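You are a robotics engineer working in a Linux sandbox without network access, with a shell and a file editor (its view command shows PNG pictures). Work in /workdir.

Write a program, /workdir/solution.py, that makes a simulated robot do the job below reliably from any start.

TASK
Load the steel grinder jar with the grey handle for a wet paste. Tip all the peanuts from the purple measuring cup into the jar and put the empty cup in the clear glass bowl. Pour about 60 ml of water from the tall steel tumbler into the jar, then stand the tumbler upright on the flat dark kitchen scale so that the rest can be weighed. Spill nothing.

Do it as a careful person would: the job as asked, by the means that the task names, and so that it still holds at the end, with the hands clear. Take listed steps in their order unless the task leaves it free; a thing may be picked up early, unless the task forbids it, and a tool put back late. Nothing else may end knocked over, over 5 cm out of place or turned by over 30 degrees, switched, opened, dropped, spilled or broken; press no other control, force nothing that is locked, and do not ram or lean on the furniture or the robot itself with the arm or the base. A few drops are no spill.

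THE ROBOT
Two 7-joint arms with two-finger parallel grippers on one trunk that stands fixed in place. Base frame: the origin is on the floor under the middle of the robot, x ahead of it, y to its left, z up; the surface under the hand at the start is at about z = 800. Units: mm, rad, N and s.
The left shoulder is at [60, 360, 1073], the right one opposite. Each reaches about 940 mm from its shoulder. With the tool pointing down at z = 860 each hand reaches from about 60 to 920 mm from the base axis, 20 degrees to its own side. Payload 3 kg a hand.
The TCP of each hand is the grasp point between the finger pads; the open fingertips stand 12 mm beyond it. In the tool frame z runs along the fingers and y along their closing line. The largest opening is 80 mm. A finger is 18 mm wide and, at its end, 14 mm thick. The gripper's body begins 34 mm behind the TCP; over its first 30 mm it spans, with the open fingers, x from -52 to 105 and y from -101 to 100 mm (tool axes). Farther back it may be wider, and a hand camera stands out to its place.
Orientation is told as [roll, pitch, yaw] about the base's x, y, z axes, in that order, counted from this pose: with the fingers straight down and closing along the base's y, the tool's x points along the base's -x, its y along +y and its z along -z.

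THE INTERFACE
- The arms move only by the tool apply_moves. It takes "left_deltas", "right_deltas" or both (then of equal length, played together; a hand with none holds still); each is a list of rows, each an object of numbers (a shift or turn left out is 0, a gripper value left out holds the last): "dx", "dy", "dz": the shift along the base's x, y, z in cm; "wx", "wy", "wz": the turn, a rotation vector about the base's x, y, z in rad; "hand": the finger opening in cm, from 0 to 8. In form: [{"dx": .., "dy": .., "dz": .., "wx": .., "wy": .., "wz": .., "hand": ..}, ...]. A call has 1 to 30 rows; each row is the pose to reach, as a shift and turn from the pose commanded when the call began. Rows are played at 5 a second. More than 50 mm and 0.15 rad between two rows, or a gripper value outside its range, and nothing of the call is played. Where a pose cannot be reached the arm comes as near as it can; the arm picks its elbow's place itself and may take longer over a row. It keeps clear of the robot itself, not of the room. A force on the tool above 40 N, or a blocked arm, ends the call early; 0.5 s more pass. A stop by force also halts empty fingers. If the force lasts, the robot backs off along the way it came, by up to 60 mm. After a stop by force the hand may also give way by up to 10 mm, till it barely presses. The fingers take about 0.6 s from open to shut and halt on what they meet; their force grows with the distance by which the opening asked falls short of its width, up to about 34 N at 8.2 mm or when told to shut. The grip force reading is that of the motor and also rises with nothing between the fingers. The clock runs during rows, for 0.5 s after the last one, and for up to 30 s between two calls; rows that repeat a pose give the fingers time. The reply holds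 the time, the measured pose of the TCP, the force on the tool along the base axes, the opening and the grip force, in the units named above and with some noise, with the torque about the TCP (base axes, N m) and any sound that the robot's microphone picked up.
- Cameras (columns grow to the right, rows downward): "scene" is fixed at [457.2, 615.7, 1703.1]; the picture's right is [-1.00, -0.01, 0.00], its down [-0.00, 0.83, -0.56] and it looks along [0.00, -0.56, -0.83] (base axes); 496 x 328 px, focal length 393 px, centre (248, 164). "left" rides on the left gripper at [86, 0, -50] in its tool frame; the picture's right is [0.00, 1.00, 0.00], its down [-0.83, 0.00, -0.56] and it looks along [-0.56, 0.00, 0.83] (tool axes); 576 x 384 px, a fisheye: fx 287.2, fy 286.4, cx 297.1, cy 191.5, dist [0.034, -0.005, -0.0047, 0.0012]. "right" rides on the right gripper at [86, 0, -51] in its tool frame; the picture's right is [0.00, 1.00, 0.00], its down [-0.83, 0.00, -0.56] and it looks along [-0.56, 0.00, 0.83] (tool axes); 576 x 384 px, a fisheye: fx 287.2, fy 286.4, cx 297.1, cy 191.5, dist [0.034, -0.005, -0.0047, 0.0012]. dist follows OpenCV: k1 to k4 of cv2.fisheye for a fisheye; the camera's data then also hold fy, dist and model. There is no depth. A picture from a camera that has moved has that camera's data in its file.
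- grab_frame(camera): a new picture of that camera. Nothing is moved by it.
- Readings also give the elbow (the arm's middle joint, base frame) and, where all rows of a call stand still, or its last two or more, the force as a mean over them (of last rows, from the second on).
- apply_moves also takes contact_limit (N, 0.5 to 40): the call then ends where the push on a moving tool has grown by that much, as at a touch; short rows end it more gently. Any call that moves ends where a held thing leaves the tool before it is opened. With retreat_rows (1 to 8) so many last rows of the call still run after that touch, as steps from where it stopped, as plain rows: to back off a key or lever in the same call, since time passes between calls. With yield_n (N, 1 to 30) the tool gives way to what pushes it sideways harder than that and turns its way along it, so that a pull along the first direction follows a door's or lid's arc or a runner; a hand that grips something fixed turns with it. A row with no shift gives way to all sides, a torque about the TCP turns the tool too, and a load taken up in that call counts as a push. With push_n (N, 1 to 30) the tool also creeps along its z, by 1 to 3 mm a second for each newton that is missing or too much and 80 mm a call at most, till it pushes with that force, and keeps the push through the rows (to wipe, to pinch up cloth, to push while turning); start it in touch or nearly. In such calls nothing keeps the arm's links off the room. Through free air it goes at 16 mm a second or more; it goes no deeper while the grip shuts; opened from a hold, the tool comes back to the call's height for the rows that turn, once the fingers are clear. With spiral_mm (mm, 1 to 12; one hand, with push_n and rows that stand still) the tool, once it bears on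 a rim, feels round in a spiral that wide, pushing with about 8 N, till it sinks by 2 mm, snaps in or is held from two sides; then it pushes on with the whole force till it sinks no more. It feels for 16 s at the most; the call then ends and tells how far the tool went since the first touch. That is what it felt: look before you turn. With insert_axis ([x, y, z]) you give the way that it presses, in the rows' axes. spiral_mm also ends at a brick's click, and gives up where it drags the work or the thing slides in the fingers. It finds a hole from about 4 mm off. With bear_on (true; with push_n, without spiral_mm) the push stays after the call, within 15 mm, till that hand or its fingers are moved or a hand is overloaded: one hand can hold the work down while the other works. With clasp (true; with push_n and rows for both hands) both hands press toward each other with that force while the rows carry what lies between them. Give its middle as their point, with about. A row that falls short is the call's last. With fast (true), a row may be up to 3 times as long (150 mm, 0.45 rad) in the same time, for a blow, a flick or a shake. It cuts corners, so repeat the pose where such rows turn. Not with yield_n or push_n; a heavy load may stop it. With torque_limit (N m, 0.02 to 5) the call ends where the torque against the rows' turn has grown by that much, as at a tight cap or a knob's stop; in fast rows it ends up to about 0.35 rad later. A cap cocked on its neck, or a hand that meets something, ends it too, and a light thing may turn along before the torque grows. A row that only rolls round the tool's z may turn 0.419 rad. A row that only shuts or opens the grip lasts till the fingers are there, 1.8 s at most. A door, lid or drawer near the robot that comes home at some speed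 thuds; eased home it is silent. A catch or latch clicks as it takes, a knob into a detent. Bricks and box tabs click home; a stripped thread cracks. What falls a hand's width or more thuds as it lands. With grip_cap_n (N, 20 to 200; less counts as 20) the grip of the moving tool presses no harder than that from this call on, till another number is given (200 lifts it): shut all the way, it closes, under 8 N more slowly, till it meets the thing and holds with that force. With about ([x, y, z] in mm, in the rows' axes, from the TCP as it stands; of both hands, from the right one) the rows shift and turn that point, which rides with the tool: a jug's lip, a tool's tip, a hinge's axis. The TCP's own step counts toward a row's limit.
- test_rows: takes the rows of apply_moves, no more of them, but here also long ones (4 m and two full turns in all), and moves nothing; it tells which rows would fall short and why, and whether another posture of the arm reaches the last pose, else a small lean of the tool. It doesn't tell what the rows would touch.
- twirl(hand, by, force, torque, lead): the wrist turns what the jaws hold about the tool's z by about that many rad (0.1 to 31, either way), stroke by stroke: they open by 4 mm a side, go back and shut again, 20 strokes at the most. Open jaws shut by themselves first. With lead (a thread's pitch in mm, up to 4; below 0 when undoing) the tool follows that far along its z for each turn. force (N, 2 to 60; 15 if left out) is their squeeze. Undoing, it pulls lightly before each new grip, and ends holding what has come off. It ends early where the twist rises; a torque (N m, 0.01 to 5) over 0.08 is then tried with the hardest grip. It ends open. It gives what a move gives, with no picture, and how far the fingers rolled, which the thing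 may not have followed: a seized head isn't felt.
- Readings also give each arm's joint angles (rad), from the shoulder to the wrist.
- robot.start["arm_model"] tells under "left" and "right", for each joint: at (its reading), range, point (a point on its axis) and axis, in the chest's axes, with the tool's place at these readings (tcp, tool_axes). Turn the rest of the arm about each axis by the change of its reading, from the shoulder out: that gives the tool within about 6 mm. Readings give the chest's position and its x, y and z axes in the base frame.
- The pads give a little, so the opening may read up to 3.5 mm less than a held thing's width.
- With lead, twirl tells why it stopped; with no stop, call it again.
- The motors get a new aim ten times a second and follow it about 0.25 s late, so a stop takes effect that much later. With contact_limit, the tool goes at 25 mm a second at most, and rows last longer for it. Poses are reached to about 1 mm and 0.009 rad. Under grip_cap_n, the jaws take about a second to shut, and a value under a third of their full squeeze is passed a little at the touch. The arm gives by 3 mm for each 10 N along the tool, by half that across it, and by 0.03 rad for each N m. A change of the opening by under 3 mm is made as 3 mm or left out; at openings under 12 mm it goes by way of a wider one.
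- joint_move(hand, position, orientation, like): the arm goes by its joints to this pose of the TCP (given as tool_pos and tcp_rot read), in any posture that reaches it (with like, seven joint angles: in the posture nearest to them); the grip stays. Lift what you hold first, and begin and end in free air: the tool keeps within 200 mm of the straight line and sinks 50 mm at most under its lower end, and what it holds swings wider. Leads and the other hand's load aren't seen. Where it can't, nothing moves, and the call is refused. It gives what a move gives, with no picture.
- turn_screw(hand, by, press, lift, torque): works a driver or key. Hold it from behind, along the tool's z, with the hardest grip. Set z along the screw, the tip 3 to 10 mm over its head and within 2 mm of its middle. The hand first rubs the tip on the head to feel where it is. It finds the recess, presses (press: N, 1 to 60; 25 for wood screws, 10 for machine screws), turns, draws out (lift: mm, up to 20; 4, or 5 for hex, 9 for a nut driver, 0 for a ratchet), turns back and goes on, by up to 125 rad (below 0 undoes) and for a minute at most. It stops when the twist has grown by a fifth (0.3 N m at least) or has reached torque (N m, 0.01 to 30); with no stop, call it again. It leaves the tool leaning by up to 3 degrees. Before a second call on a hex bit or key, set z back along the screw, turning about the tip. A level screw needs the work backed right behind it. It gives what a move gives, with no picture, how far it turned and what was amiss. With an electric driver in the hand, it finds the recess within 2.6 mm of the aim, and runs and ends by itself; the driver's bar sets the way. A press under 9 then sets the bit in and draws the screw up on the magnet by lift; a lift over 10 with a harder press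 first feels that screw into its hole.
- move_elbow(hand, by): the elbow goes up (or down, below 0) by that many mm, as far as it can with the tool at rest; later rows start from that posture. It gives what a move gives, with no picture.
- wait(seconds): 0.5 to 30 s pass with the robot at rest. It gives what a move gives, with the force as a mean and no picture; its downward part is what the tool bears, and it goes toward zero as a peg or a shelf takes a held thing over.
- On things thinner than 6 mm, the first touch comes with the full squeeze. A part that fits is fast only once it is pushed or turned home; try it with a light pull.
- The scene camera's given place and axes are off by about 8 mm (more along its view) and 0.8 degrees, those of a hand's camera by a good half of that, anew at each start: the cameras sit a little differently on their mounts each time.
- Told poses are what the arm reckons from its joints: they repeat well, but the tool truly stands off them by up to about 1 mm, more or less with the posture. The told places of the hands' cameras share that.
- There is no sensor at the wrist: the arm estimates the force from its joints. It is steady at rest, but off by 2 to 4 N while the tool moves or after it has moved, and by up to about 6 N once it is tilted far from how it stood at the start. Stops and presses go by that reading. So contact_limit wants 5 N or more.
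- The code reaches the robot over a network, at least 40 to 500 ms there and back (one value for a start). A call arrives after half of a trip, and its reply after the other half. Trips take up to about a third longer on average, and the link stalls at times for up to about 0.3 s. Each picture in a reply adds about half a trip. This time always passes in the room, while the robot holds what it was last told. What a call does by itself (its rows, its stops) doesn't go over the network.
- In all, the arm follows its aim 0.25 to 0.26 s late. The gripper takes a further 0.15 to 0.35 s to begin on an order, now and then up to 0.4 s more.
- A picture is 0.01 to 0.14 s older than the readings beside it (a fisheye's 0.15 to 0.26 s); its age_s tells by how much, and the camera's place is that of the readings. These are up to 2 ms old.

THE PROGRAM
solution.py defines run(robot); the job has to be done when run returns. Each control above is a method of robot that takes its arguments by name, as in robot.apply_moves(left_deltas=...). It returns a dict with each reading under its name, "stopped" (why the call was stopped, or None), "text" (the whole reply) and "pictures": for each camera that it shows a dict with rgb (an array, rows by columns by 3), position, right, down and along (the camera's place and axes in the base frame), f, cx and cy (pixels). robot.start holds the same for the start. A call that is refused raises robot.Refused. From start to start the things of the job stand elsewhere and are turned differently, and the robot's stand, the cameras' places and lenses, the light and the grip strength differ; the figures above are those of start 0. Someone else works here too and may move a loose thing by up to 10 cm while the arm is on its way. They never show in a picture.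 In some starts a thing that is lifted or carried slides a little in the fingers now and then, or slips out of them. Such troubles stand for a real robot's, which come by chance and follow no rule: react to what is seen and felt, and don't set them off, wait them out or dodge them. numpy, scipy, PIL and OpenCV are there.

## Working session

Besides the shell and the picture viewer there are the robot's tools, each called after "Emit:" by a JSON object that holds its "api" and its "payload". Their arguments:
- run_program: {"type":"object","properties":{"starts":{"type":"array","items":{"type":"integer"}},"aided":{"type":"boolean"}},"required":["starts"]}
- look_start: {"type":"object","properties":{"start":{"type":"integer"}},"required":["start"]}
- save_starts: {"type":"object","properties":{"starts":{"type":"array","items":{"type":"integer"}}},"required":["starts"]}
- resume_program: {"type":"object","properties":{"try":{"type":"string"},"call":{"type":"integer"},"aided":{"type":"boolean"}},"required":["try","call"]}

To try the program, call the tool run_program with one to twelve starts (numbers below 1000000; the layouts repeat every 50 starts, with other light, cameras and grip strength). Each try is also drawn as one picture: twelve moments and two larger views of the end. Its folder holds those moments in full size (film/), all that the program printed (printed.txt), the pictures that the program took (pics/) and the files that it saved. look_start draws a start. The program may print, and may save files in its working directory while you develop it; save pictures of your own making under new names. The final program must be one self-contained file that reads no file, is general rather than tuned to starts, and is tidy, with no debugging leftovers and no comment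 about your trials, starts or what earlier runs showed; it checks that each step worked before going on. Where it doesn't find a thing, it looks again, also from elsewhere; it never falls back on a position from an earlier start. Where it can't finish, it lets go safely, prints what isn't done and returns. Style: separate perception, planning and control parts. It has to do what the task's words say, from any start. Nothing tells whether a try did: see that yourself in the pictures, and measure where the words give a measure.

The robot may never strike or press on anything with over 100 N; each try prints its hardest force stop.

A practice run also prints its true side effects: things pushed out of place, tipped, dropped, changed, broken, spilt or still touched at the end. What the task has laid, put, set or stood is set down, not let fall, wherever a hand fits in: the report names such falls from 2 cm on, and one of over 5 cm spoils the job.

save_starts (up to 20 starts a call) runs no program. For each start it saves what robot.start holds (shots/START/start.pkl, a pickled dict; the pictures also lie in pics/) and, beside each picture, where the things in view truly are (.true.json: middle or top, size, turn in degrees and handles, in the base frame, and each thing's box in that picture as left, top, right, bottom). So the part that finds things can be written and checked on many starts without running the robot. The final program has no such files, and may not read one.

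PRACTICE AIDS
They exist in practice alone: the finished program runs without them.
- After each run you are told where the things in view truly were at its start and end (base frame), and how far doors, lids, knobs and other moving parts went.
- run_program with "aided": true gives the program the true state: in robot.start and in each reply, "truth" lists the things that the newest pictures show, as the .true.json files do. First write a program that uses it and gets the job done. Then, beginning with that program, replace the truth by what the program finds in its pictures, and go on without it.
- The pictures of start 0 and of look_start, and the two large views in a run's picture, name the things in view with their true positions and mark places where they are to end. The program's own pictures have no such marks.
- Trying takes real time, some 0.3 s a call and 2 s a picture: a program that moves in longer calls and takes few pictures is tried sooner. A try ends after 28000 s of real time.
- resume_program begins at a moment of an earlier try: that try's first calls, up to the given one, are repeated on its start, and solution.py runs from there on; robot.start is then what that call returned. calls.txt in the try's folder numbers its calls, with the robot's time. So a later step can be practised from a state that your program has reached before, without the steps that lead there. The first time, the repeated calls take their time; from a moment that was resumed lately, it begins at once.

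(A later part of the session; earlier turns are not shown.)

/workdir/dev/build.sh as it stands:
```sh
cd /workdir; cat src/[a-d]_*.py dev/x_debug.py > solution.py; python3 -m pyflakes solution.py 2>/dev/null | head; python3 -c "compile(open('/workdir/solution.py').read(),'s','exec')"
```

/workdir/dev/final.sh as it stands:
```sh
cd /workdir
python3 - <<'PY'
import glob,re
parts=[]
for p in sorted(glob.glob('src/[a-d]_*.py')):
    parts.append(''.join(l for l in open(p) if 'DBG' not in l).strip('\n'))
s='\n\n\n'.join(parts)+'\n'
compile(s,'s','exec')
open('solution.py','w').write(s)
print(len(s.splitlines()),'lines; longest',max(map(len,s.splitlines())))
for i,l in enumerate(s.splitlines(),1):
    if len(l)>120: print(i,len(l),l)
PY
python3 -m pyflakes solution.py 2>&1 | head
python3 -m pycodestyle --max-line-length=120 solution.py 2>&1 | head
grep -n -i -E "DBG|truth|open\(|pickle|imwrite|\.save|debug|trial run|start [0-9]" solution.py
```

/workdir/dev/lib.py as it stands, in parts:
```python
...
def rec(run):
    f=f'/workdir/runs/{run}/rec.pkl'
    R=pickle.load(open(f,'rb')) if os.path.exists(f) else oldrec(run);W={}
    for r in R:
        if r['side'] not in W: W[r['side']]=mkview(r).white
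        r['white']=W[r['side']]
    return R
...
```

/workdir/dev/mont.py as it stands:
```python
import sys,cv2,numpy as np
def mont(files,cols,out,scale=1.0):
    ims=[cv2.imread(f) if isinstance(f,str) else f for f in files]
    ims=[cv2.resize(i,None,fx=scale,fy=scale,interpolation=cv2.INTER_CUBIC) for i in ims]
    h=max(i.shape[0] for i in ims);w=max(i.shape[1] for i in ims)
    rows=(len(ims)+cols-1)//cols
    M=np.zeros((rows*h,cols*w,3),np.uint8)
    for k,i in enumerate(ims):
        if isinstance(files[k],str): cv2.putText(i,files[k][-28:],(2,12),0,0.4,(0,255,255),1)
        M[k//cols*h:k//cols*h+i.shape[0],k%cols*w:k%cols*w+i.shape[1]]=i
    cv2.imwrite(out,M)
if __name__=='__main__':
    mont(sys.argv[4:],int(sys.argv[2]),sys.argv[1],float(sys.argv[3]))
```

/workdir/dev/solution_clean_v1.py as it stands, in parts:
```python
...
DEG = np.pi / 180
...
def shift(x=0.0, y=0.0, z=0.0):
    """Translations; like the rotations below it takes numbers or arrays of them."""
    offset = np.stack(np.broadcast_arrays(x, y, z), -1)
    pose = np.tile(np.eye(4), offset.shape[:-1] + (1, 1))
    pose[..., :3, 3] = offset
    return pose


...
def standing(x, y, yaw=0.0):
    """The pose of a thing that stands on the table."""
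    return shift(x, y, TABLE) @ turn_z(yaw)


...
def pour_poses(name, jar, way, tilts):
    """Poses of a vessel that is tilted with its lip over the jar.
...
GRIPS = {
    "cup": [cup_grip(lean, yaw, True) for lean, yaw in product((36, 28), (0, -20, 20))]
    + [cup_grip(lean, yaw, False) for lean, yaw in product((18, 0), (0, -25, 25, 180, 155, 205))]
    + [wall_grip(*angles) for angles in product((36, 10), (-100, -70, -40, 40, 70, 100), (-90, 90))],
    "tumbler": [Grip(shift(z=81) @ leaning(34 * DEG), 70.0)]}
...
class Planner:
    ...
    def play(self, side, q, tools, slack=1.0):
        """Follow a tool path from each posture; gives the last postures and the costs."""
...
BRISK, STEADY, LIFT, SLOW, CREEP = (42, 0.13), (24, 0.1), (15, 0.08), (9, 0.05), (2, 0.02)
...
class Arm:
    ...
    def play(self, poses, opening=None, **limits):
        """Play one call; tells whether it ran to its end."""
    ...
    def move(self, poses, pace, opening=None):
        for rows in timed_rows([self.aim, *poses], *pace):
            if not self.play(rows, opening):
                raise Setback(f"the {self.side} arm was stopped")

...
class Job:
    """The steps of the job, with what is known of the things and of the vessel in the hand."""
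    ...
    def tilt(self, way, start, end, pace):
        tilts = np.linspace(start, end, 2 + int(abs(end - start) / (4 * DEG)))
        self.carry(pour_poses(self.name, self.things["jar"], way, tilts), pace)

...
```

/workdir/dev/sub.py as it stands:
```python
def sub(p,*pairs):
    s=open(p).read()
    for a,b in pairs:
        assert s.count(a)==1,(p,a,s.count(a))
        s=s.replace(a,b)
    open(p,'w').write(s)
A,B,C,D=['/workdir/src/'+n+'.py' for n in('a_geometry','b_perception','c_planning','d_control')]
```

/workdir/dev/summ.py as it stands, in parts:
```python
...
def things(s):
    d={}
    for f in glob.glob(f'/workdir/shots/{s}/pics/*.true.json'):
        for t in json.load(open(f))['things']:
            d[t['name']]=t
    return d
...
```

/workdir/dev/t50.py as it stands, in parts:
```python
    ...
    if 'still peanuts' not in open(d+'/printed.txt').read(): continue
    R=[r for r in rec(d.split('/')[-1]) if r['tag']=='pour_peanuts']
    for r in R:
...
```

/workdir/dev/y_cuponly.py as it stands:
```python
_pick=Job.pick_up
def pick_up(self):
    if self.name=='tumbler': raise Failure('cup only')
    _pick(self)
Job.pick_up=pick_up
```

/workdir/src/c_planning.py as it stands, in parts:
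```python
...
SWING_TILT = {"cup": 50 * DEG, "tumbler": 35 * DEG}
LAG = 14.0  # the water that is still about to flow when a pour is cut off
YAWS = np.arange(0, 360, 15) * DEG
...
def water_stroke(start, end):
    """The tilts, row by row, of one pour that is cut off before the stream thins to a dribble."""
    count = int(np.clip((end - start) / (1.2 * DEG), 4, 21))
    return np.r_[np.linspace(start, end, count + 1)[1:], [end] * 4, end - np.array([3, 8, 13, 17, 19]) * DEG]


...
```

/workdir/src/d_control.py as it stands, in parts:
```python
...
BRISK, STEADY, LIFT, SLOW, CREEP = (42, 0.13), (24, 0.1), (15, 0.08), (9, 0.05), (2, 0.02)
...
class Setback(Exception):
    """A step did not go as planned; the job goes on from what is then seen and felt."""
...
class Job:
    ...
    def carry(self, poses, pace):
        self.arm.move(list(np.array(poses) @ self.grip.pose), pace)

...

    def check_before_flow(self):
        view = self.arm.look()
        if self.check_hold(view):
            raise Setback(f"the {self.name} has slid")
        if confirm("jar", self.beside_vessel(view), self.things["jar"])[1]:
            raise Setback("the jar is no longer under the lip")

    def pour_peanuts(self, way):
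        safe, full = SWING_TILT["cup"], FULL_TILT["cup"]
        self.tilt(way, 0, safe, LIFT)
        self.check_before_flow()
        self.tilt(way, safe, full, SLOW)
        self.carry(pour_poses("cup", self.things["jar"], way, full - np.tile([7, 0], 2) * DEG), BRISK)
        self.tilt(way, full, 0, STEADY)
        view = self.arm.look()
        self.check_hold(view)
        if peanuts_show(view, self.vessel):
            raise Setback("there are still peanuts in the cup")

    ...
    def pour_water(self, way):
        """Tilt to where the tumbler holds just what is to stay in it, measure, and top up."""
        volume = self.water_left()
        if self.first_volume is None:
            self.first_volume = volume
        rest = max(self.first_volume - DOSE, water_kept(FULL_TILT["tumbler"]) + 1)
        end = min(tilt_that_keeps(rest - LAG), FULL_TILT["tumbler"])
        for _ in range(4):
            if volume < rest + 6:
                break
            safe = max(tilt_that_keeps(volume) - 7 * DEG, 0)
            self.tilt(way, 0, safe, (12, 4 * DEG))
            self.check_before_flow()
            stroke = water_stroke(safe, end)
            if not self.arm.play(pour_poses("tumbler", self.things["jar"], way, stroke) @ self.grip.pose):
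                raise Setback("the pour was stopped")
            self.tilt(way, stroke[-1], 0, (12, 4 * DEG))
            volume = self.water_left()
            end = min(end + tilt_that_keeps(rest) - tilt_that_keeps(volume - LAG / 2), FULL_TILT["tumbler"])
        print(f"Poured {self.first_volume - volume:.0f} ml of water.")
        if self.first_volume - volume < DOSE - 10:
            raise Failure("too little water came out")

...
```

Emit:
{"api": "resume_program", "payload": {"try": "028_start217", "call": 54}}

```text
start 217: the program ran to its end; ended at 150 s after 6 calls; force stops 0; side effects: measuring cup is still touched; something was spilt; picture: runs/032_start217/film.png
truly, at the start (base frame, mm): measuring cup middle [447.0, 2.0, 817.0], turned -131.0 degrees; grinder jar middle [633.0, 11.0, 856.0], turned 177.0 degrees; glass mixing bowl middle [341.0, -402.0, 844.0], turned -32.0 degrees; water tumbler middle [430.0, 136.0, 848.0], turned 49.0 degrees; kitchen scale pan top [378.0, 300.0, 818.0], turned -90.0 degrees; pulse button middle [740.0, 431.0, 874.0], slid to -0.0 (shut 0.0, open 4.0); drive coupler middle [840.0, 470.0, 954.0], turned to -0.0 degrees (shut 0.0, open 360.0); lid latch middle [706.0, 7.0, 904.0], slid to 0.0 (shut 0.0, open 9.0); grinder jar lid middle [595.0, 335.0, 823.0], turned -90.0 degrees; tablespoon middle [621.0, -195.0, 809.0], turned -101.0 degrees; coconut slice middle [629.0, -139.0, 811.0], turned -102.0 degrees; coconut slice middle [624.0, -128.0, 806.0], turned -101.0 degrees; coconut slice middle [640.0, -139.0, 808.0], turned -101.0 degrees; speed dial middle [735.0, 485.0, 868.0], turned to 0.0 degrees (shut 0.0, open 135.0); jar spindle middle [610.0, 12.0, 831.0], turned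 to -0.0 degrees (shut 0.0, open 360.0)
truly, at the end (base frame, mm): measuring cup middle [608.0, 32.0, 971.0], turned 105.0 degrees; grinder jar middle [633.0, 11.0, 856.0], turned 177.0 degrees; glass mixing bowl middle [341.0, -402.0, 844.0], turned -32.0 degrees; water tumbler middle [430.0, 136.0, 848.0], turned 49.0 degrees; kitchen scale pan top [378.0, 300.0, 818.0], turned -90.0 degrees; lid latch middle [706.0, 7.0, 904.0], slid to 0.0 (shut 0.0, open 9.0); coconut slice middle [624.0, -128.0, 806.0], turned -101.0 degrees; coconut slice middle [629.0, -139.0, 811.0], turned -102.0 degrees; coconut slice middle [640.0, -139.0, 808.0], turned -101.0 degrees; tablespoon middle [621.0, -195.0, 809.0], turned -101.0 degrees; salt bowl middle [878.0, -5.0, 811.0], turned -90.0 degrees; chilli powder bowl middle [895.0, 90.0, 811.0], turned -90.0 degrees; cumin bowl middle [875.0, 185.0, 811.0], turned -90.0 degrees; chana dal bowl middle [900.0, -100.0, 813.0], turned -90.0 degrees; kitchen scale middle [360.0, 300.0, 809.0], turned -90.0 degrees; teaspoon middle [975.0, 30.0, 807.0], turned -86.0 degrees
truly, parts that move: pulse button slides from 0 (shut) to 4 (open) mm: -0 at the start, -0 to -0 on the way, -0 at the end; drive coupler turns from 0 (shut) to 360 (open) degrees: -0 at the start, -0 to -0 on the way, -0 at the end; lid latch slides from 0 (shut) to 9 (open) mm: 0 at the start, 0 to 0 on the way, 0 at the end; speed dial turns from 0 (shut) to 135 (open) degrees: 0 at the start, 0 to 0 on the way, 0 at the end; jar spindle turns from 0 (shut) to 360 (open) degrees: -0 at the start, -0 to -0 on the way, 0 at the end
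```

```bash
cd /workdir; cp dev/solution_clean_v1.py solution.py; ls -dt runs/* | head -3; cat > dev/crops.py <<'EOF'
import sys,glob,cv2,numpy as np,os
side=sys.argv[1];ims=[]
for a in sys.argv[2:]:
  for d in sorted(glob.glob(f'/workdir/runs/{a}*')):
    for f in sorted(glob.glob(d+f'/pics/*_{side}.png')):
        im=cv2.imread(f)[134:384,165:425].copy();cv2.putText(im,a+' '+os.path.basename(f)[:3],(2,12),0,.45,(0,255,255),1);ims.append(im)
print(len(ims));ims=ims[-24:]
while len(ims)%4: ims.append(ims[0]*0)
cv2.imwrite('/tmp/m1.png',np.vstack([np.hstack(ims[i:i+4]) for i in range(0,len(ims),4)]))
EOF
ls $(ls -dt runs/* | head -1)/pics
```

```text
runs/032_start217
runs/031_start217
runs/030_start201
072_left.json
072_left.png
074_left.json
074_left.png
076_left.json
076_left.png
```

```bash
cd /workdir; python3 - <<'EOF'
import cv2,glob,numpy as np
fs=[sorted(glob.glob(f'runs/{r}_start217/pics/*_left.png'))[k] for r in ('031','032') for k in (0,2)]
ims=[(255*(cv2.imread(f)/255.)**0.7).astype(np.uint8) for f in fs]
cv2.imwrite('/tmp/m1.png',np.vstack([np.hstack(ims[:2]),np.hstack(ims[2:])]))
EOF
```

```text
(no output)
```

View /tmp/m1.png

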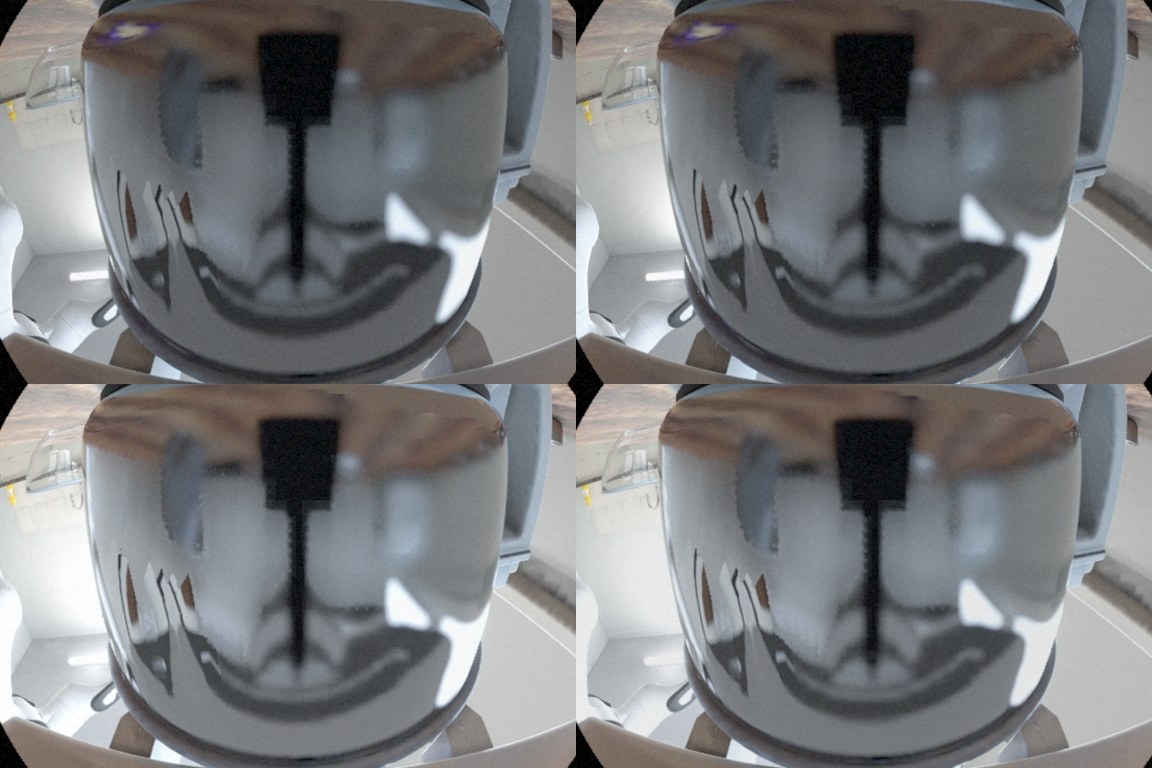

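```bash
cd /workdir; cat > solution.py <<'EOF'
def run(robot):
    for k in range(4):
        robot.apply_moves(left_deltas=[{'dz':0.5*i} for i in range(1,(15 if k==0 else 4))])
        robot.wait(seconds=0.7)
        robot.grab_frame(camera='left')
    raise RuntimeError('probe only')
EOF
cat dev/x_watch.py
```

```text
import pickle
def run(robot):
    job=Job(robot);L,R=job.arms['left'],job.arms['right']
    job.name='tumbler';job.grip=GRIPS['tumbler'][0];job.things={'jar':standing(693,142)}
    goal=shift(735,15,935)@turn_z(-70*DEG)@leaning(-28*DEG)
    q,m=R.chain.solve(goal[None]);print(q,m)
    way=np.array([60*DEG,0,0,0])
    job.tilt(way,0,48*DEG,(12,4*DEG))
    goal2=shift(700,-200,1110)@turn_z(-70*DEG)@leaning(-28*DEG)
    R.take_posture(R.chain.solve(goal2[None])[0][0])
    R.move([shift(10,-100,0)@goal,shift(10,-30,0)@goal],STEADY)
    P=[]
    def snap():
        r=robot.grab_frame(camera='right');P.append((0,r['pictures']['right']['rgb']))
    snap()
    job.tilt(way,48*DEG,60*DEG,(4,0.8*DEG));snap();snap()
    job.tilt(way,60*DEG,69*DEG,(4,0.8*DEG))
    for i in range(8):
        snap()
        if i>0: robot.wait(seconds=0.5)
    job.tilt(way,69*DEG,48*DEG,(12,4*DEG))
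    snap()
    pickle.dump(P,open('p.pkl','wb'))
```

Emit:
{"api": "resume_program", "payload": {"try": "028_start217", "call": 54}}

```text
start 217: the program crashed; ended at 158 s after 12 calls; force stops 0; side effects: measuring cup is still touched; something was spilt; picture: runs/033_start217/film.png
truly, at the start (base frame, mm): measuring cup middle [447.0, 2.0, 817.0], turned -131.0 degrees; grinder jar middle [633.0, 11.0, 856.0], turned 177.0 degrees; glass mixing bowl middle [341.0, -402.0, 844.0], turned -32.0 degrees; water tumbler middle [430.0, 136.0, 848.0], turned 49.0 degrees; kitchen scale pan top [378.0, 300.0, 818.0], turned -90.0 degrees; pulse button middle [740.0, 431.0, 874.0], slid to -0.0 (shut 0.0, open 4.0); drive coupler middle [840.0, 470.0, 954.0], turned to -0.0 degrees (shut 0.0, open 360.0); lid latch middle [706.0, 7.0, 904.0], slid to 0.0 (shut 0.0, open 9.0); grinder jar lid middle [595.0, 335.0, 823.0], turned -90.0 degrees; tablespoon middle [621.0, -195.0, 809.0], turned -101.0 degrees; coconut slice middle [629.0, -139.0, 811.0], turned -102.0 degrees; coconut slice middle [624.0, -128.0, 806.0], turned -101.0 degrees; coconut slice middle [640.0, -139.0, 808.0], turned -101.0 degrees; speed dial middle [735.0, 485.0, 868.0], turned to 0.0 degrees (shut 0.0, open 135.0); jar spindle middle [610.0, 12.0, 831.0], turned to -0.0 degrees (shut 0.0, open 360.0)
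truly, at the end (base frame, mm): measuring cup middle [608.0, 32.0, 1085.0], turned 105.0 degrees; grinder jar middle [633.0, 11.0, 856.0], turned 177.0 degrees; glass mixing bowl middle [341.0, -402.0, 844.0], turned -32.0 degrees; water tumbler middle [430.0, 136.0, 848.0], turned 49.0 degrees; kitchen scale pan top [378.0, 300.0, 818.0], turned -90.0 degrees; lid latch middle [706.0, 7.0, 904.0], slid to 0.0 (shut 0.0, open 9.0); coconut slice middle [624.0, -128.0, 806.0], turned -101.0 degrees; coconut slice middle [629.0, -139.0, 811.0], turned -102.0 degrees; coconut slice middle [640.0, -139.0, 808.0], turned -101.0 degrees; tablespoon middle [621.0, -195.0, 809.0], turned -101.0 degrees; salt bowl middle [878.0, -5.0, 811.0], turned -90.0 degrees; chilli powder bowl middle [895.0, 90.0, 811.0], turned -90.0 degrees; grinder jar lid middle [595.0, 335.0, 823.0], turned -90.0 degrees; cumin bowl middle [875.0, 185.0, 811.0], turned -90.0 degrees; chana dal bowl middle [900.0, -100.0, 813.0], turned -90.0 degrees; kitchen scale middle [360.0, 300.0, 809.0], turned -90.0 degrees
truly, parts that move: pulse button slides from 0 (shut) to 4 (open) mm: -0 at the start, -0 to -0 on the way, -0 at the end; drive coupler turns from 0 (shut) to 360 (open) degrees: -0 at the start, -0 to -0 on the way, -0 at the end; lid latch slides from 0 (shut) to 9 (open) mm: 0 at the start, 0 to 0 on the way, 0 at the end; speed dial turns from 0 (shut) to 135 (open) degrees: 0 at the start, 0 to 0 on the way, 0 at the end; jar spindle turns from 0 (shut) to 360 (open) degrees: -0 at the start, -0 to -0 on the way, 0 at the end
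Traceback (most recent call last):
  File "solution.py", line 6, in run
    raise RuntimeError('probe only')
RuntimeError: probe only
```

```bash
cd /workdir; cp dev/solution_clean_v1.py solution.py; python3 - <<'EOF'
import cv2,glob,numpy as np
fs=sorted(glob.glob(f'runs/033_start217/pics/*_left.png'))
ims=[cv2.resize((255*(cv2.imread(f)[184:,150:450]/255.)**0.7).astype(np.uint8),(600,400)) for f in (fs[0],fs[1],fs[-1])]
ims.append(cv2.imread(sorted(glob.glob('runs/032_start217/film/*'))[-1]))
cv2.imwrite('/tmp/m1.png',np.vstack([np.hstack(ims[:2]),np.hstack(ims[2:])]))
EOF
```

```text
Traceback (most recent call last):
  File "<stdin>", line 5, in <module>
ValueError: all the input array dimensions except for the concatenation axis must match exactly, but along dimension 1, the array at index 0 has size 1200 and the array at index 1 has size 1240
```

View /tmp/m1.png

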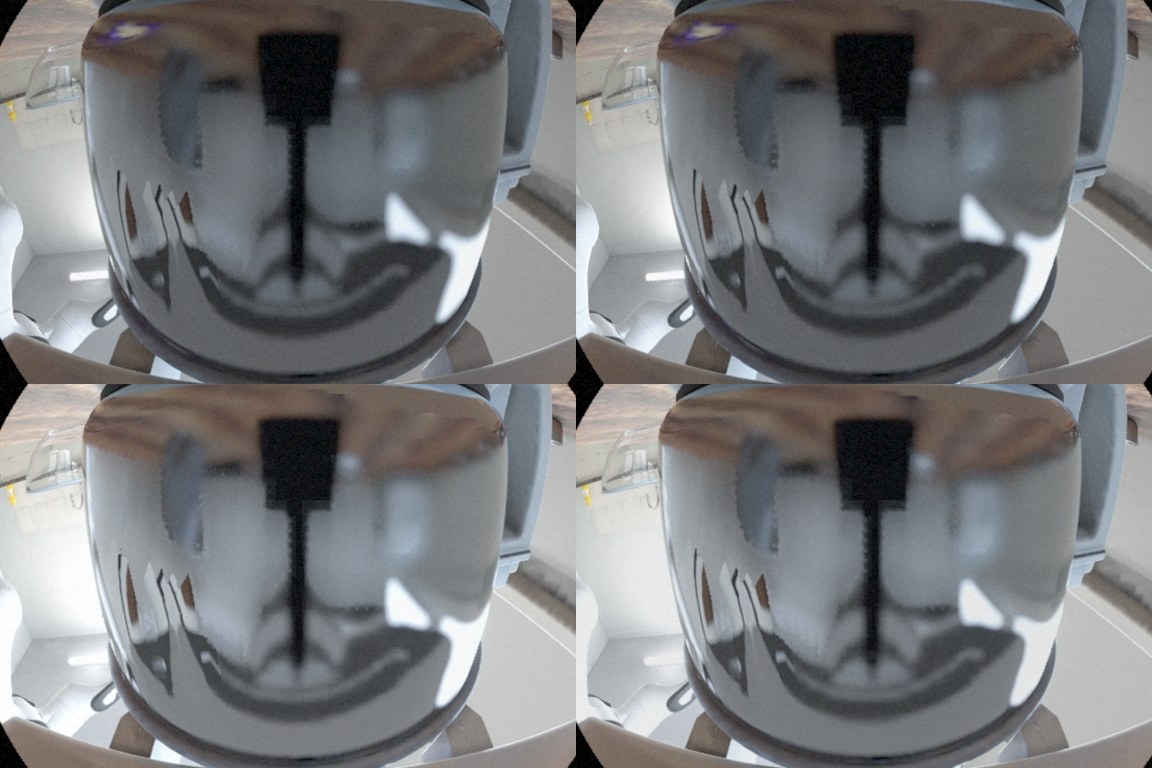

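```bash
cd /workdir; python3 - <<'EOF'
import cv2,glob,numpy as np
fs=sorted(glob.glob(f'runs/033_start217/pics/*_left.png'))
ims=[cv2.resize((255*(cv2.imread(f)[184:,150:450]/255.)**0.7).astype(np.uint8),(600,400)) for f in (fs[0],fs[-1])]
cv2.imwrite('/tmp/m1.png',np.hstack(ims))
EOF
```

```text
(no output)
```

View /tmp/m1.png

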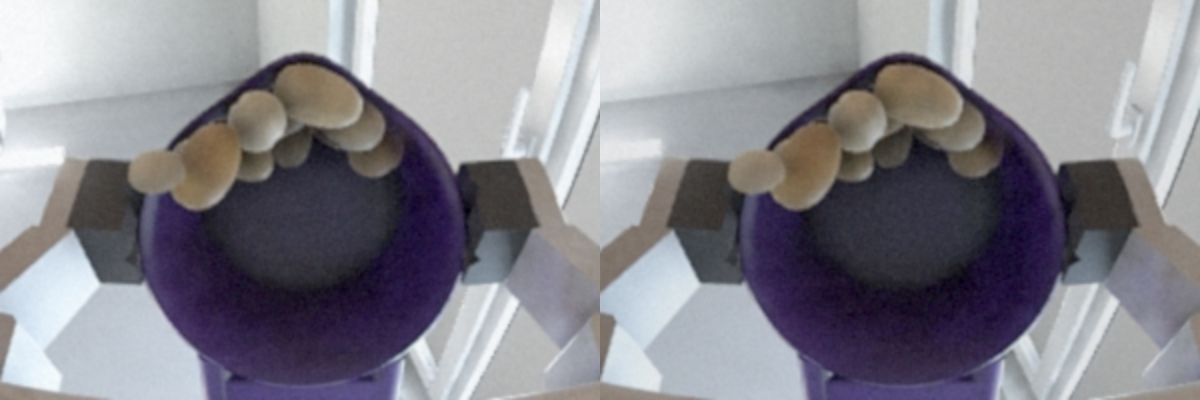

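```bash
cd /workdir; grep -E "confirm \['jar'\]" runs/028_start217/log.txt | cut -c1-120 | head -5; cat > dev/y_step.py <<'EOF'


def run(robot):
    job=Job(robot);a=job.arm=job.arms['left']
    job.grip=GRIPS['cup'][0];job.things={'jar':standing(610,12)}
    way=np.r_[105*DEG,0,100*DEG,0,0,0,0,0,0,10,25,40,55,65,75,75]
    for t in range(50,120,5):
        job.tilt(way,t*DEG,(t+5)*DEG,SLOW)
        robot.grab_frame(camera='left')
    robot.wait(seconds=1);robot.grab_frame(camera='left')
    raise RuntimeError('probe only')
EOF
cat dev/solution_clean_v1.py dev/y_step.py > solution.py
```

```text
  98.1 confirm ['jar'] (<612.7 11.2 800.0 yaw -3.0 tilt 0.0>, False) ((jar, confirm, 0.89, 1.00)) 
 125.0 confirm ['jar'] (<612.5 11.4 800.0 yaw -3.0 tilt 0.0>, False) ((jar, confirm, 0.59, 0.58)) 
 135.0 confirm ['jar'] (<611.0 13.7 800.0 yaw -3.0 tilt 0.0>, False) ((jar, confirm, 0.77, 0.65)) 
 170.4 confirm ['jar'] (<612.5 11.6 800.0 yaw -3.0 tilt 0.0>, False) ((jar, confirm, 0.60, 0.56)) 
 180.3 confirm ['jar'] (<611.2 13.4 800.0 yaw -3.0 tilt 0.0>, False) ((jar, confirm, 0.77, 0.65)) 
```

Emit:
{"api": "resume_program", "payload": {"try": "028_start217", "call": 52}}

```text
start 217: the program crashed; ended at 163 s after 30 calls; force stops 0; side effects: measuring cup is still touched; picture: runs/034_start217/film.png
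truly, at the start (base frame, mm): measuring cup middle [447.0, 2.0, 817.0], turned -131.0 degrees; grinder jar middle [633.0, 11.0, 856.0], turned 177.0 degrees; glass mixing bowl middle [341.0, -402.0, 844.0], turned -32.0 degrees; water tumbler middle [430.0, 136.0, 848.0], turned 49.0 degrees; kitchen scale pan top [378.0, 300.0, 818.0], turned -90.0 degrees; pulse button middle [740.0, 431.0, 874.0], slid to -0.0 (shut 0.0, open 4.0); drive coupler middle [840.0, 470.0, 954.0], turned to -0.0 degrees (shut 0.0, open 360.0); lid latch middle [706.0, 7.0, 904.0], slid to 0.0 (shut 0.0, open 9.0); grinder jar lid middle [595.0, 335.0, 823.0], turned -90.0 degrees; tablespoon middle [621.0, -195.0, 809.0], turned -101.0 degrees; coconut slice middle [629.0, -139.0, 811.0], turned -102.0 degrees; coconut slice middle [624.0, -128.0, 806.0], turned -101.0 degrees; coconut slice middle [640.0, -139.0, 808.0], turned -101.0 degrees; speed dial middle [735.0, 485.0, 868.0], turned to 0.0 degrees (shut 0.0, open 135.0); jar spindle middle [610.0, 12.0, 831.0], turned to -0.0 degrees (shut 0.0, open 360.0)
truly, at the end (base frame, mm): measuring cup middle [604.0, 33.0, 1046.0], turned 105.0 degrees; grinder jar middle [633.0, 11.0, 856.0], turned 177.0 degrees; glass mixing bowl middle [341.0, -402.0, 844.0], turned -32.0 degrees; water tumbler middle [430.0, 136.0, 848.0], turned 49.0 degrees; kitchen scale pan top [378.0, 300.0, 818.0], turned -90.0 degrees; lid latch middle [706.0, 7.0, 904.0], slid to 0.0 (shut 0.0, open 9.0); jar spindle middle [610.0, 12.0, 831.0], turned to -0.1 degrees (shut 0.0, open 360.0); coconut slice middle [624.0, -128.0, 806.0], turned -101.0 degrees; coconut slice middle [629.0, -139.0, 811.0], turned -102.0 degrees; coconut slice middle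 [640.0, -139.0, 808.0], turned -101.0 degrees; tablespoon middle [621.0, -195.0, 809.0], turned -101.0 degrees; salt bowl middle [878.0, -5.0, 811.0], turned -90.0 degrees; chilli powder bowl middle [895.0, 90.0, 811.0], turned -90.0 degrees; grinder jar lid middle [595.0, 335.0, 823.0], turned -90.0 degrees; cumin bowl middle [875.0, 185.0, 811.0], turned -90.0 degrees; chana dal bowl middle [900.0, -100.0, 813.0], turned -90.0 degrees
truly, parts that move: pulse button slides from 0 (shut) to 4 (open) mm: -0 at the start, -0 to -0 on the way, -0 at the end; drive coupler turns from 0 (shut) to 360 (open) degrees: -0 at the start, -0 to -0 on the way, -0 at the end; lid latch slides from 0 (shut) to 9 (open) mm: 0 at the start, 0 to 0 on the way, 0 at the end; speed dial turns from 0 (shut) to 135 (open) degrees: 0 at the start, 0 to 0 on the way, 0 at the end; jar spindle turns from 0 (shut) to 360 (open) degrees: -0 at the start, -0.1 to -0 on the way, -0.1 at the end; kitchen scale tare button slides from 0 (shut) to 2 (open) mm: -0 at the start, -0 to -0 on the way, -0 at the end
Traceback (most recent call last):
  File "solution.py", line 1604, in run
    raise RuntimeError('probe only')
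RuntimeError: probe only
```

```bash
cd /workdir; cp dev/solution_clean_v1.py solution.py; cat > dev/crops.py <<'EOF'
import sys,glob,cv2,numpy as np,os
side=sys.argv[1];ims=[]
for a in sys.argv[2:]:
  for d in sorted(glob.glob(f'/workdir/runs/{a}*')):
    for k,f in enumerate(sorted(glob.glob(d+f'/pics/*_{side}.png'))):
        im=(255*(cv2.imread(f)[174:384,190:400]/255.)**0.7).astype(np.uint8);cv2.putText(im,f'{a} {k}',(2,12),0,.45,(0,255,255),1);ims.append(im)
print(len(ims));ims=ims[-30:]
while len(ims)%5: ims.append(ims[0]*0)
cv2.imwrite('/tmp/m1.png',np.vstack([np.hstack(ims[i:i+5]) for i in range(0,len(ims),5)]))
EOF
python3 dev/crops.py left 034
```

```text
16
```

View /tmp/m1.png

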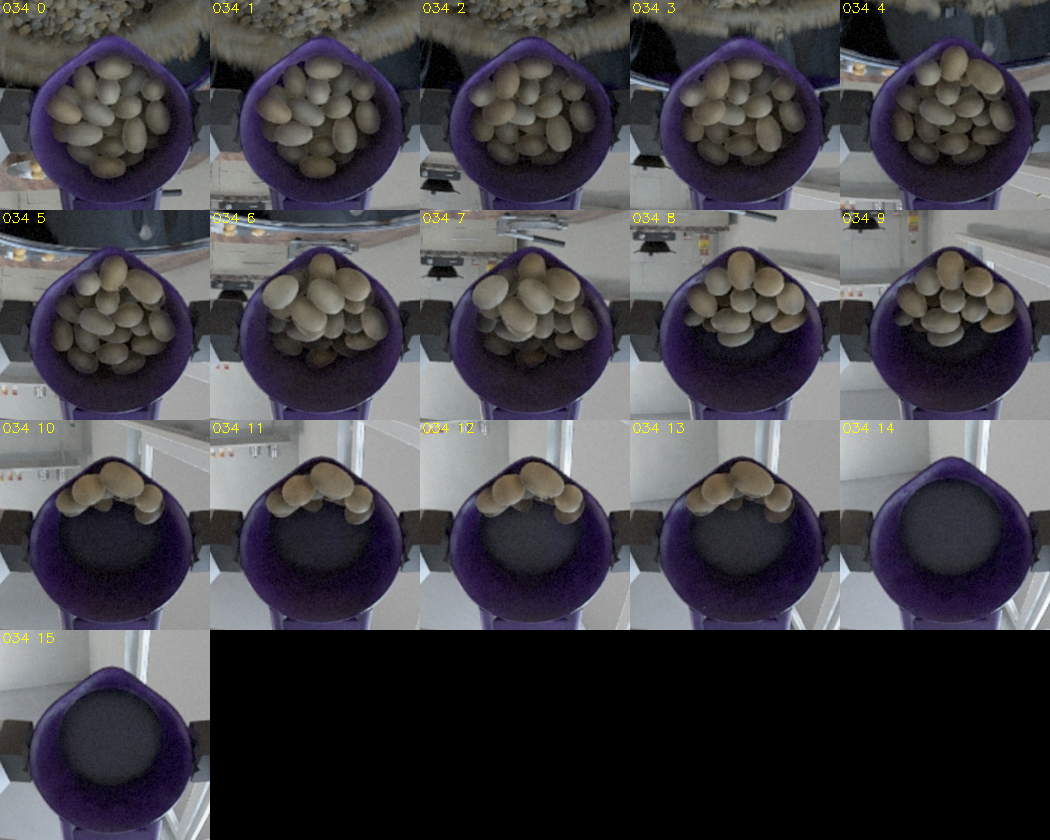

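```bash
cd /workdir; cat > dev/y_step.py <<'EOF'


def run(robot):
    job=Job(robot);a=job.arm=job.arms['left']
    job.grip=GRIPS['cup'][0];job.things={'jar':standing(612.5,11.4)}
    way=np.r_[105*DEG,0,100*DEG,[70]*13]
    P=lambda *t:pour_poses('cup',job.things['jar'],way,np.array(t)*DEG)@job.grip.pose
    def snap(s): robot.wait(seconds=.5);robot.grab_frame(camera='left');print(s,a.joints.round(2))
    a.move(P(120),SLOW);snap('1 up')
    a.play([shift(z=z)@P(120)[0] for z in (15,0,15,0,15,0)]);snap('2 bob15')
    a.play(P(114,108,108,114,120,120));snap('3 rock 12')
    a.play(P(112,104,100,100,104,112,120,120));snap('4 rock 20')
    a.play(P(125,130));snap('5 130')
    a.play([shift(z=z)@P(130)[0] for z in (40,0,40,0,40,0)]);snap('6 bob40')
    a.play([shift(z=z)@P(130)[0] for z in (100,100,0,0,100,100,0,0)],fast=True);snap('7 bob100')
    a.play(P(135,140));snap('8 140')
    raise RuntimeError('probe only')
EOF
cat dev/solution_clean_v1.py dev/y_step.py > solution.py
```

```text
(no output)
```

Emit:
{"api": "resume_program", "payload": {"try": "028_start217", "call": 54}}

```text
start 217: the program crashed; ended at 171 s after 24 calls; force stops 0; side effects: jar is still touched; measuring cup is still touched; picture: runs/035_start217/film.png
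truly, at the start (base frame, mm): measuring cup middle [447.0, 2.0, 817.0], turned -131.0 degrees; grinder jar middle [633.0, 11.0, 856.0], turned 177.0 degrees; glass mixing bowl middle [341.0, -402.0, 844.0], turned -32.0 degrees; water tumbler middle [430.0, 136.0, 848.0], turned 49.0 degrees; kitchen scale pan top [378.0, 300.0, 818.0], turned -90.0 degrees; pulse button middle [740.0, 431.0, 874.0], slid to -0.0 (shut 0.0, open 4.0); drive coupler middle [840.0, 470.0, 954.0], turned to -0.0 degrees (shut 0.0, open 360.0); lid latch middle [706.0, 7.0, 904.0], slid to 0.0 (shut 0.0, open 9.0); grinder jar lid middle [595.0, 335.0, 823.0], turned -90.0 degrees; tablespoon middle [621.0, -195.0, 809.0], turned -101.0 degrees; coconut slice middle [629.0, -139.0, 811.0], turned -102.0 degrees; coconut slice middle [624.0, -128.0, 806.0], turned -101.0 degrees; coconut slice middle [640.0, -139.0, 808.0], turned -101.0 degrees; speed dial middle [735.0, 485.0, 868.0], turned to 0.0 degrees (shut 0.0, open 135.0); jar spindle middle [610.0, 12.0, 831.0], turned to -0.0 degrees (shut 0.0, open 360.0)
truly, at the end (base frame, mm): measuring cup middle [601.0, 53.0, 1030.0], turned 105.0 degrees; grinder jar middle [635.0, 5.0, 856.0], turned 178.0 degrees; glass mixing bowl middle [341.0, -402.0, 844.0], turned -32.0 degrees; water tumbler middle [430.0, 136.0, 848.0], turned 49.0 degrees; kitchen scale pan top [378.0, 300.0, 818.0], turned -90.0 degrees; lid latch middle [708.0, 2.0, 904.0], slid to -0.0 (shut 0.0, open 9.0); coconut slice middle [624.0, -128.0, 806.0], turned -101.0 degrees; coconut slice middle [629.0, -139.0, 811.0], turned -102.0 degrees; coconut slice middle [640.0, -139.0, 808.0], turned -101.0 degrees; tablespoon middle [621.0, -195.0, 809.0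], turned -101.0 degrees; salt bowl middle [878.0, -5.0, 811.0], turned -90.0 degrees; chilli powder bowl middle [895.0, 90.0, 811.0], turned -90.0 degrees; grinder jar lid middle [595.0, 335.0, 823.0], turned -90.0 degrees; cumin bowl middle [875.0, 185.0, 811.0], turned -90.0 degrees; chana dal bowl middle [900.0, -100.0, 813.0], turned -90.0 degrees; kitchen scale middle [360.0, 300.0, 809.0], turned -90.0 degrees
truly, parts that move: pulse button slides from 0 (shut) to 4 (open) mm: -0 at the start, -0 to -0 on the way, -0 at the end; drive coupler turns from 0 (shut) to 360 (open) degrees: -0 at the start, -0 to -0 on the way, -0 at the end; lid latch slides from 0 (shut) to 9 (open) mm: 0 at the start, 0 to 0 on the way, -0 at the end; speed dial turns from 0 (shut) to 135 (open) degrees: 0 at the start, 0 to 0 on the way, 0 at the end; jar spindle turns from 0 (shut) to 360 (open) degrees: -0 at the start, -0 to -0 on the way, 0 at the end
1 up [-0.86  1.14  1.45  2.14  1.42  0.24 -2.7 ]
2 bob15 [-0.86  1.14  1.45  2.14  1.42  0.24 -2.7 ]
3 rock 12 [-0.86  1.14  1.45  2.14  1.4   0.24 -2.69]
4 rock 20 [-0.86  1.17  1.46  2.14  1.39  0.22 -2.68]
5 130 [-0.91  1.31  1.45  2.14  1.4   0.32 -2.82]
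6 bob40 [-0.91  1.31  1.45  2.14  1.4   0.33 -2.82]
7 bob100 [-0.9   1.3   1.44  2.14  1.41  0.34 -2.82]
8 140 [-0.93  1.42  1.4   2.14  1.37  0.48 -2.9 ]
Traceback (most recent call last):
  File "solution.py", line 1610, in run
    raise RuntimeError('probe only')
RuntimeError: probe only
```

```bash
cd /workdir; cp dev/solution_clean_v1.py solution.py; python3 dev/crops.py left 035
```

```text
8
```

View /tmp/m1.png

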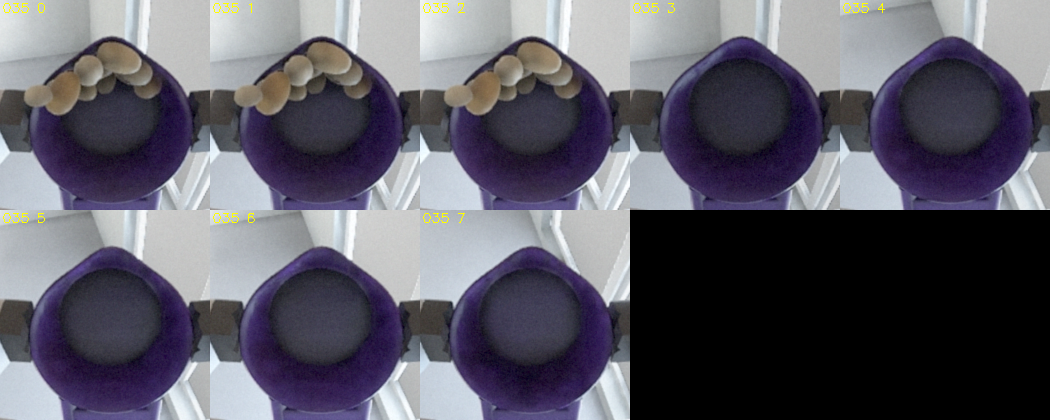

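```bash
cd /workdir/dev && python3 - <<'EOF'
from sub import *
sub(C,('''LAG = 14.0''','''ROCKING = np.tile([7, 14, 21, 21, 14, 7, 0, 0, 0], 3) * DEG  # back from the full tilt, to free the last peanuts
LAG = 14.0'''))
sub(D,
('''    def check_before_flow(self):
''','''    def stroke(self, way, tilts):
        """Go through these tilts, one to a row."""
        if not self.arm.play(pour_poses(self.name, self.things["jar"], way, tilts) @ self.grip.pose):
            raise Setback("the pour was stopped")

    def check_before_flow(self):
'''),
('''        self.carry(pour_poses("cup", self.things["jar"], way, full - np.tile([7, 0], 2) * DEG), BRISK)
''','''        self.stroke(way, full - ROCKING)
'''),
('''            stroke = water_stroke(safe, end)
            if not self.arm.play(pour_poses("tumbler", self.things["jar"], way, stroke) @ self.grip.pose):
                raise Setback("the pour was stopped")
            self.tilt(way, stroke[-1], 0, (12, 4 * DEG))
''','''            tilts = water_stroke(safe, end)
            self.stroke(way, tilts)
            self.tilt(way, tilts[-1], 0, (12, 4 * DEG))
'''))
EOF
cd /workdir; sh dev/final.sh 2>&1 | grep -v "No module"; cp solution.py dev/solution_clean_v2.py; sh dev/build.sh; cat dev/y_cuponly.py >> solution.py
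cat > dev/after.py <<'EOF'
"the cup and the fingers after each peanut pour"
from lib import *
ims=[]
for d in sorted(sum((glob.glob(f'/workdir/runs/{a}*') for a in sys.argv[1:]),[])):
    for r in [r for r in rec(d.split('/')[-1]) if r['tag']=='pour_peanuts'][-1:]:
        im=cv2.resize((255*(np.asarray(r['picture']['rgb'])[214:384,160:430,::-1]/255.)**.75).astype(np.uint8),(190,120),interpolation=cv2.INTER_AREA)
        cv2.putText(im,d.split('/')[-1],(2,12),0,.4,(0,255,255),1);ims.append(im)
while len(ims)%6: ims.append(ims[0]*0)
cv2.imwrite('/tmp/m2.png',np.vstack([np.hstack(ims[i:i+6]) for i in range(0,len(ims),6)]))
EOF
```

```text
1598 lines; longest 120
```

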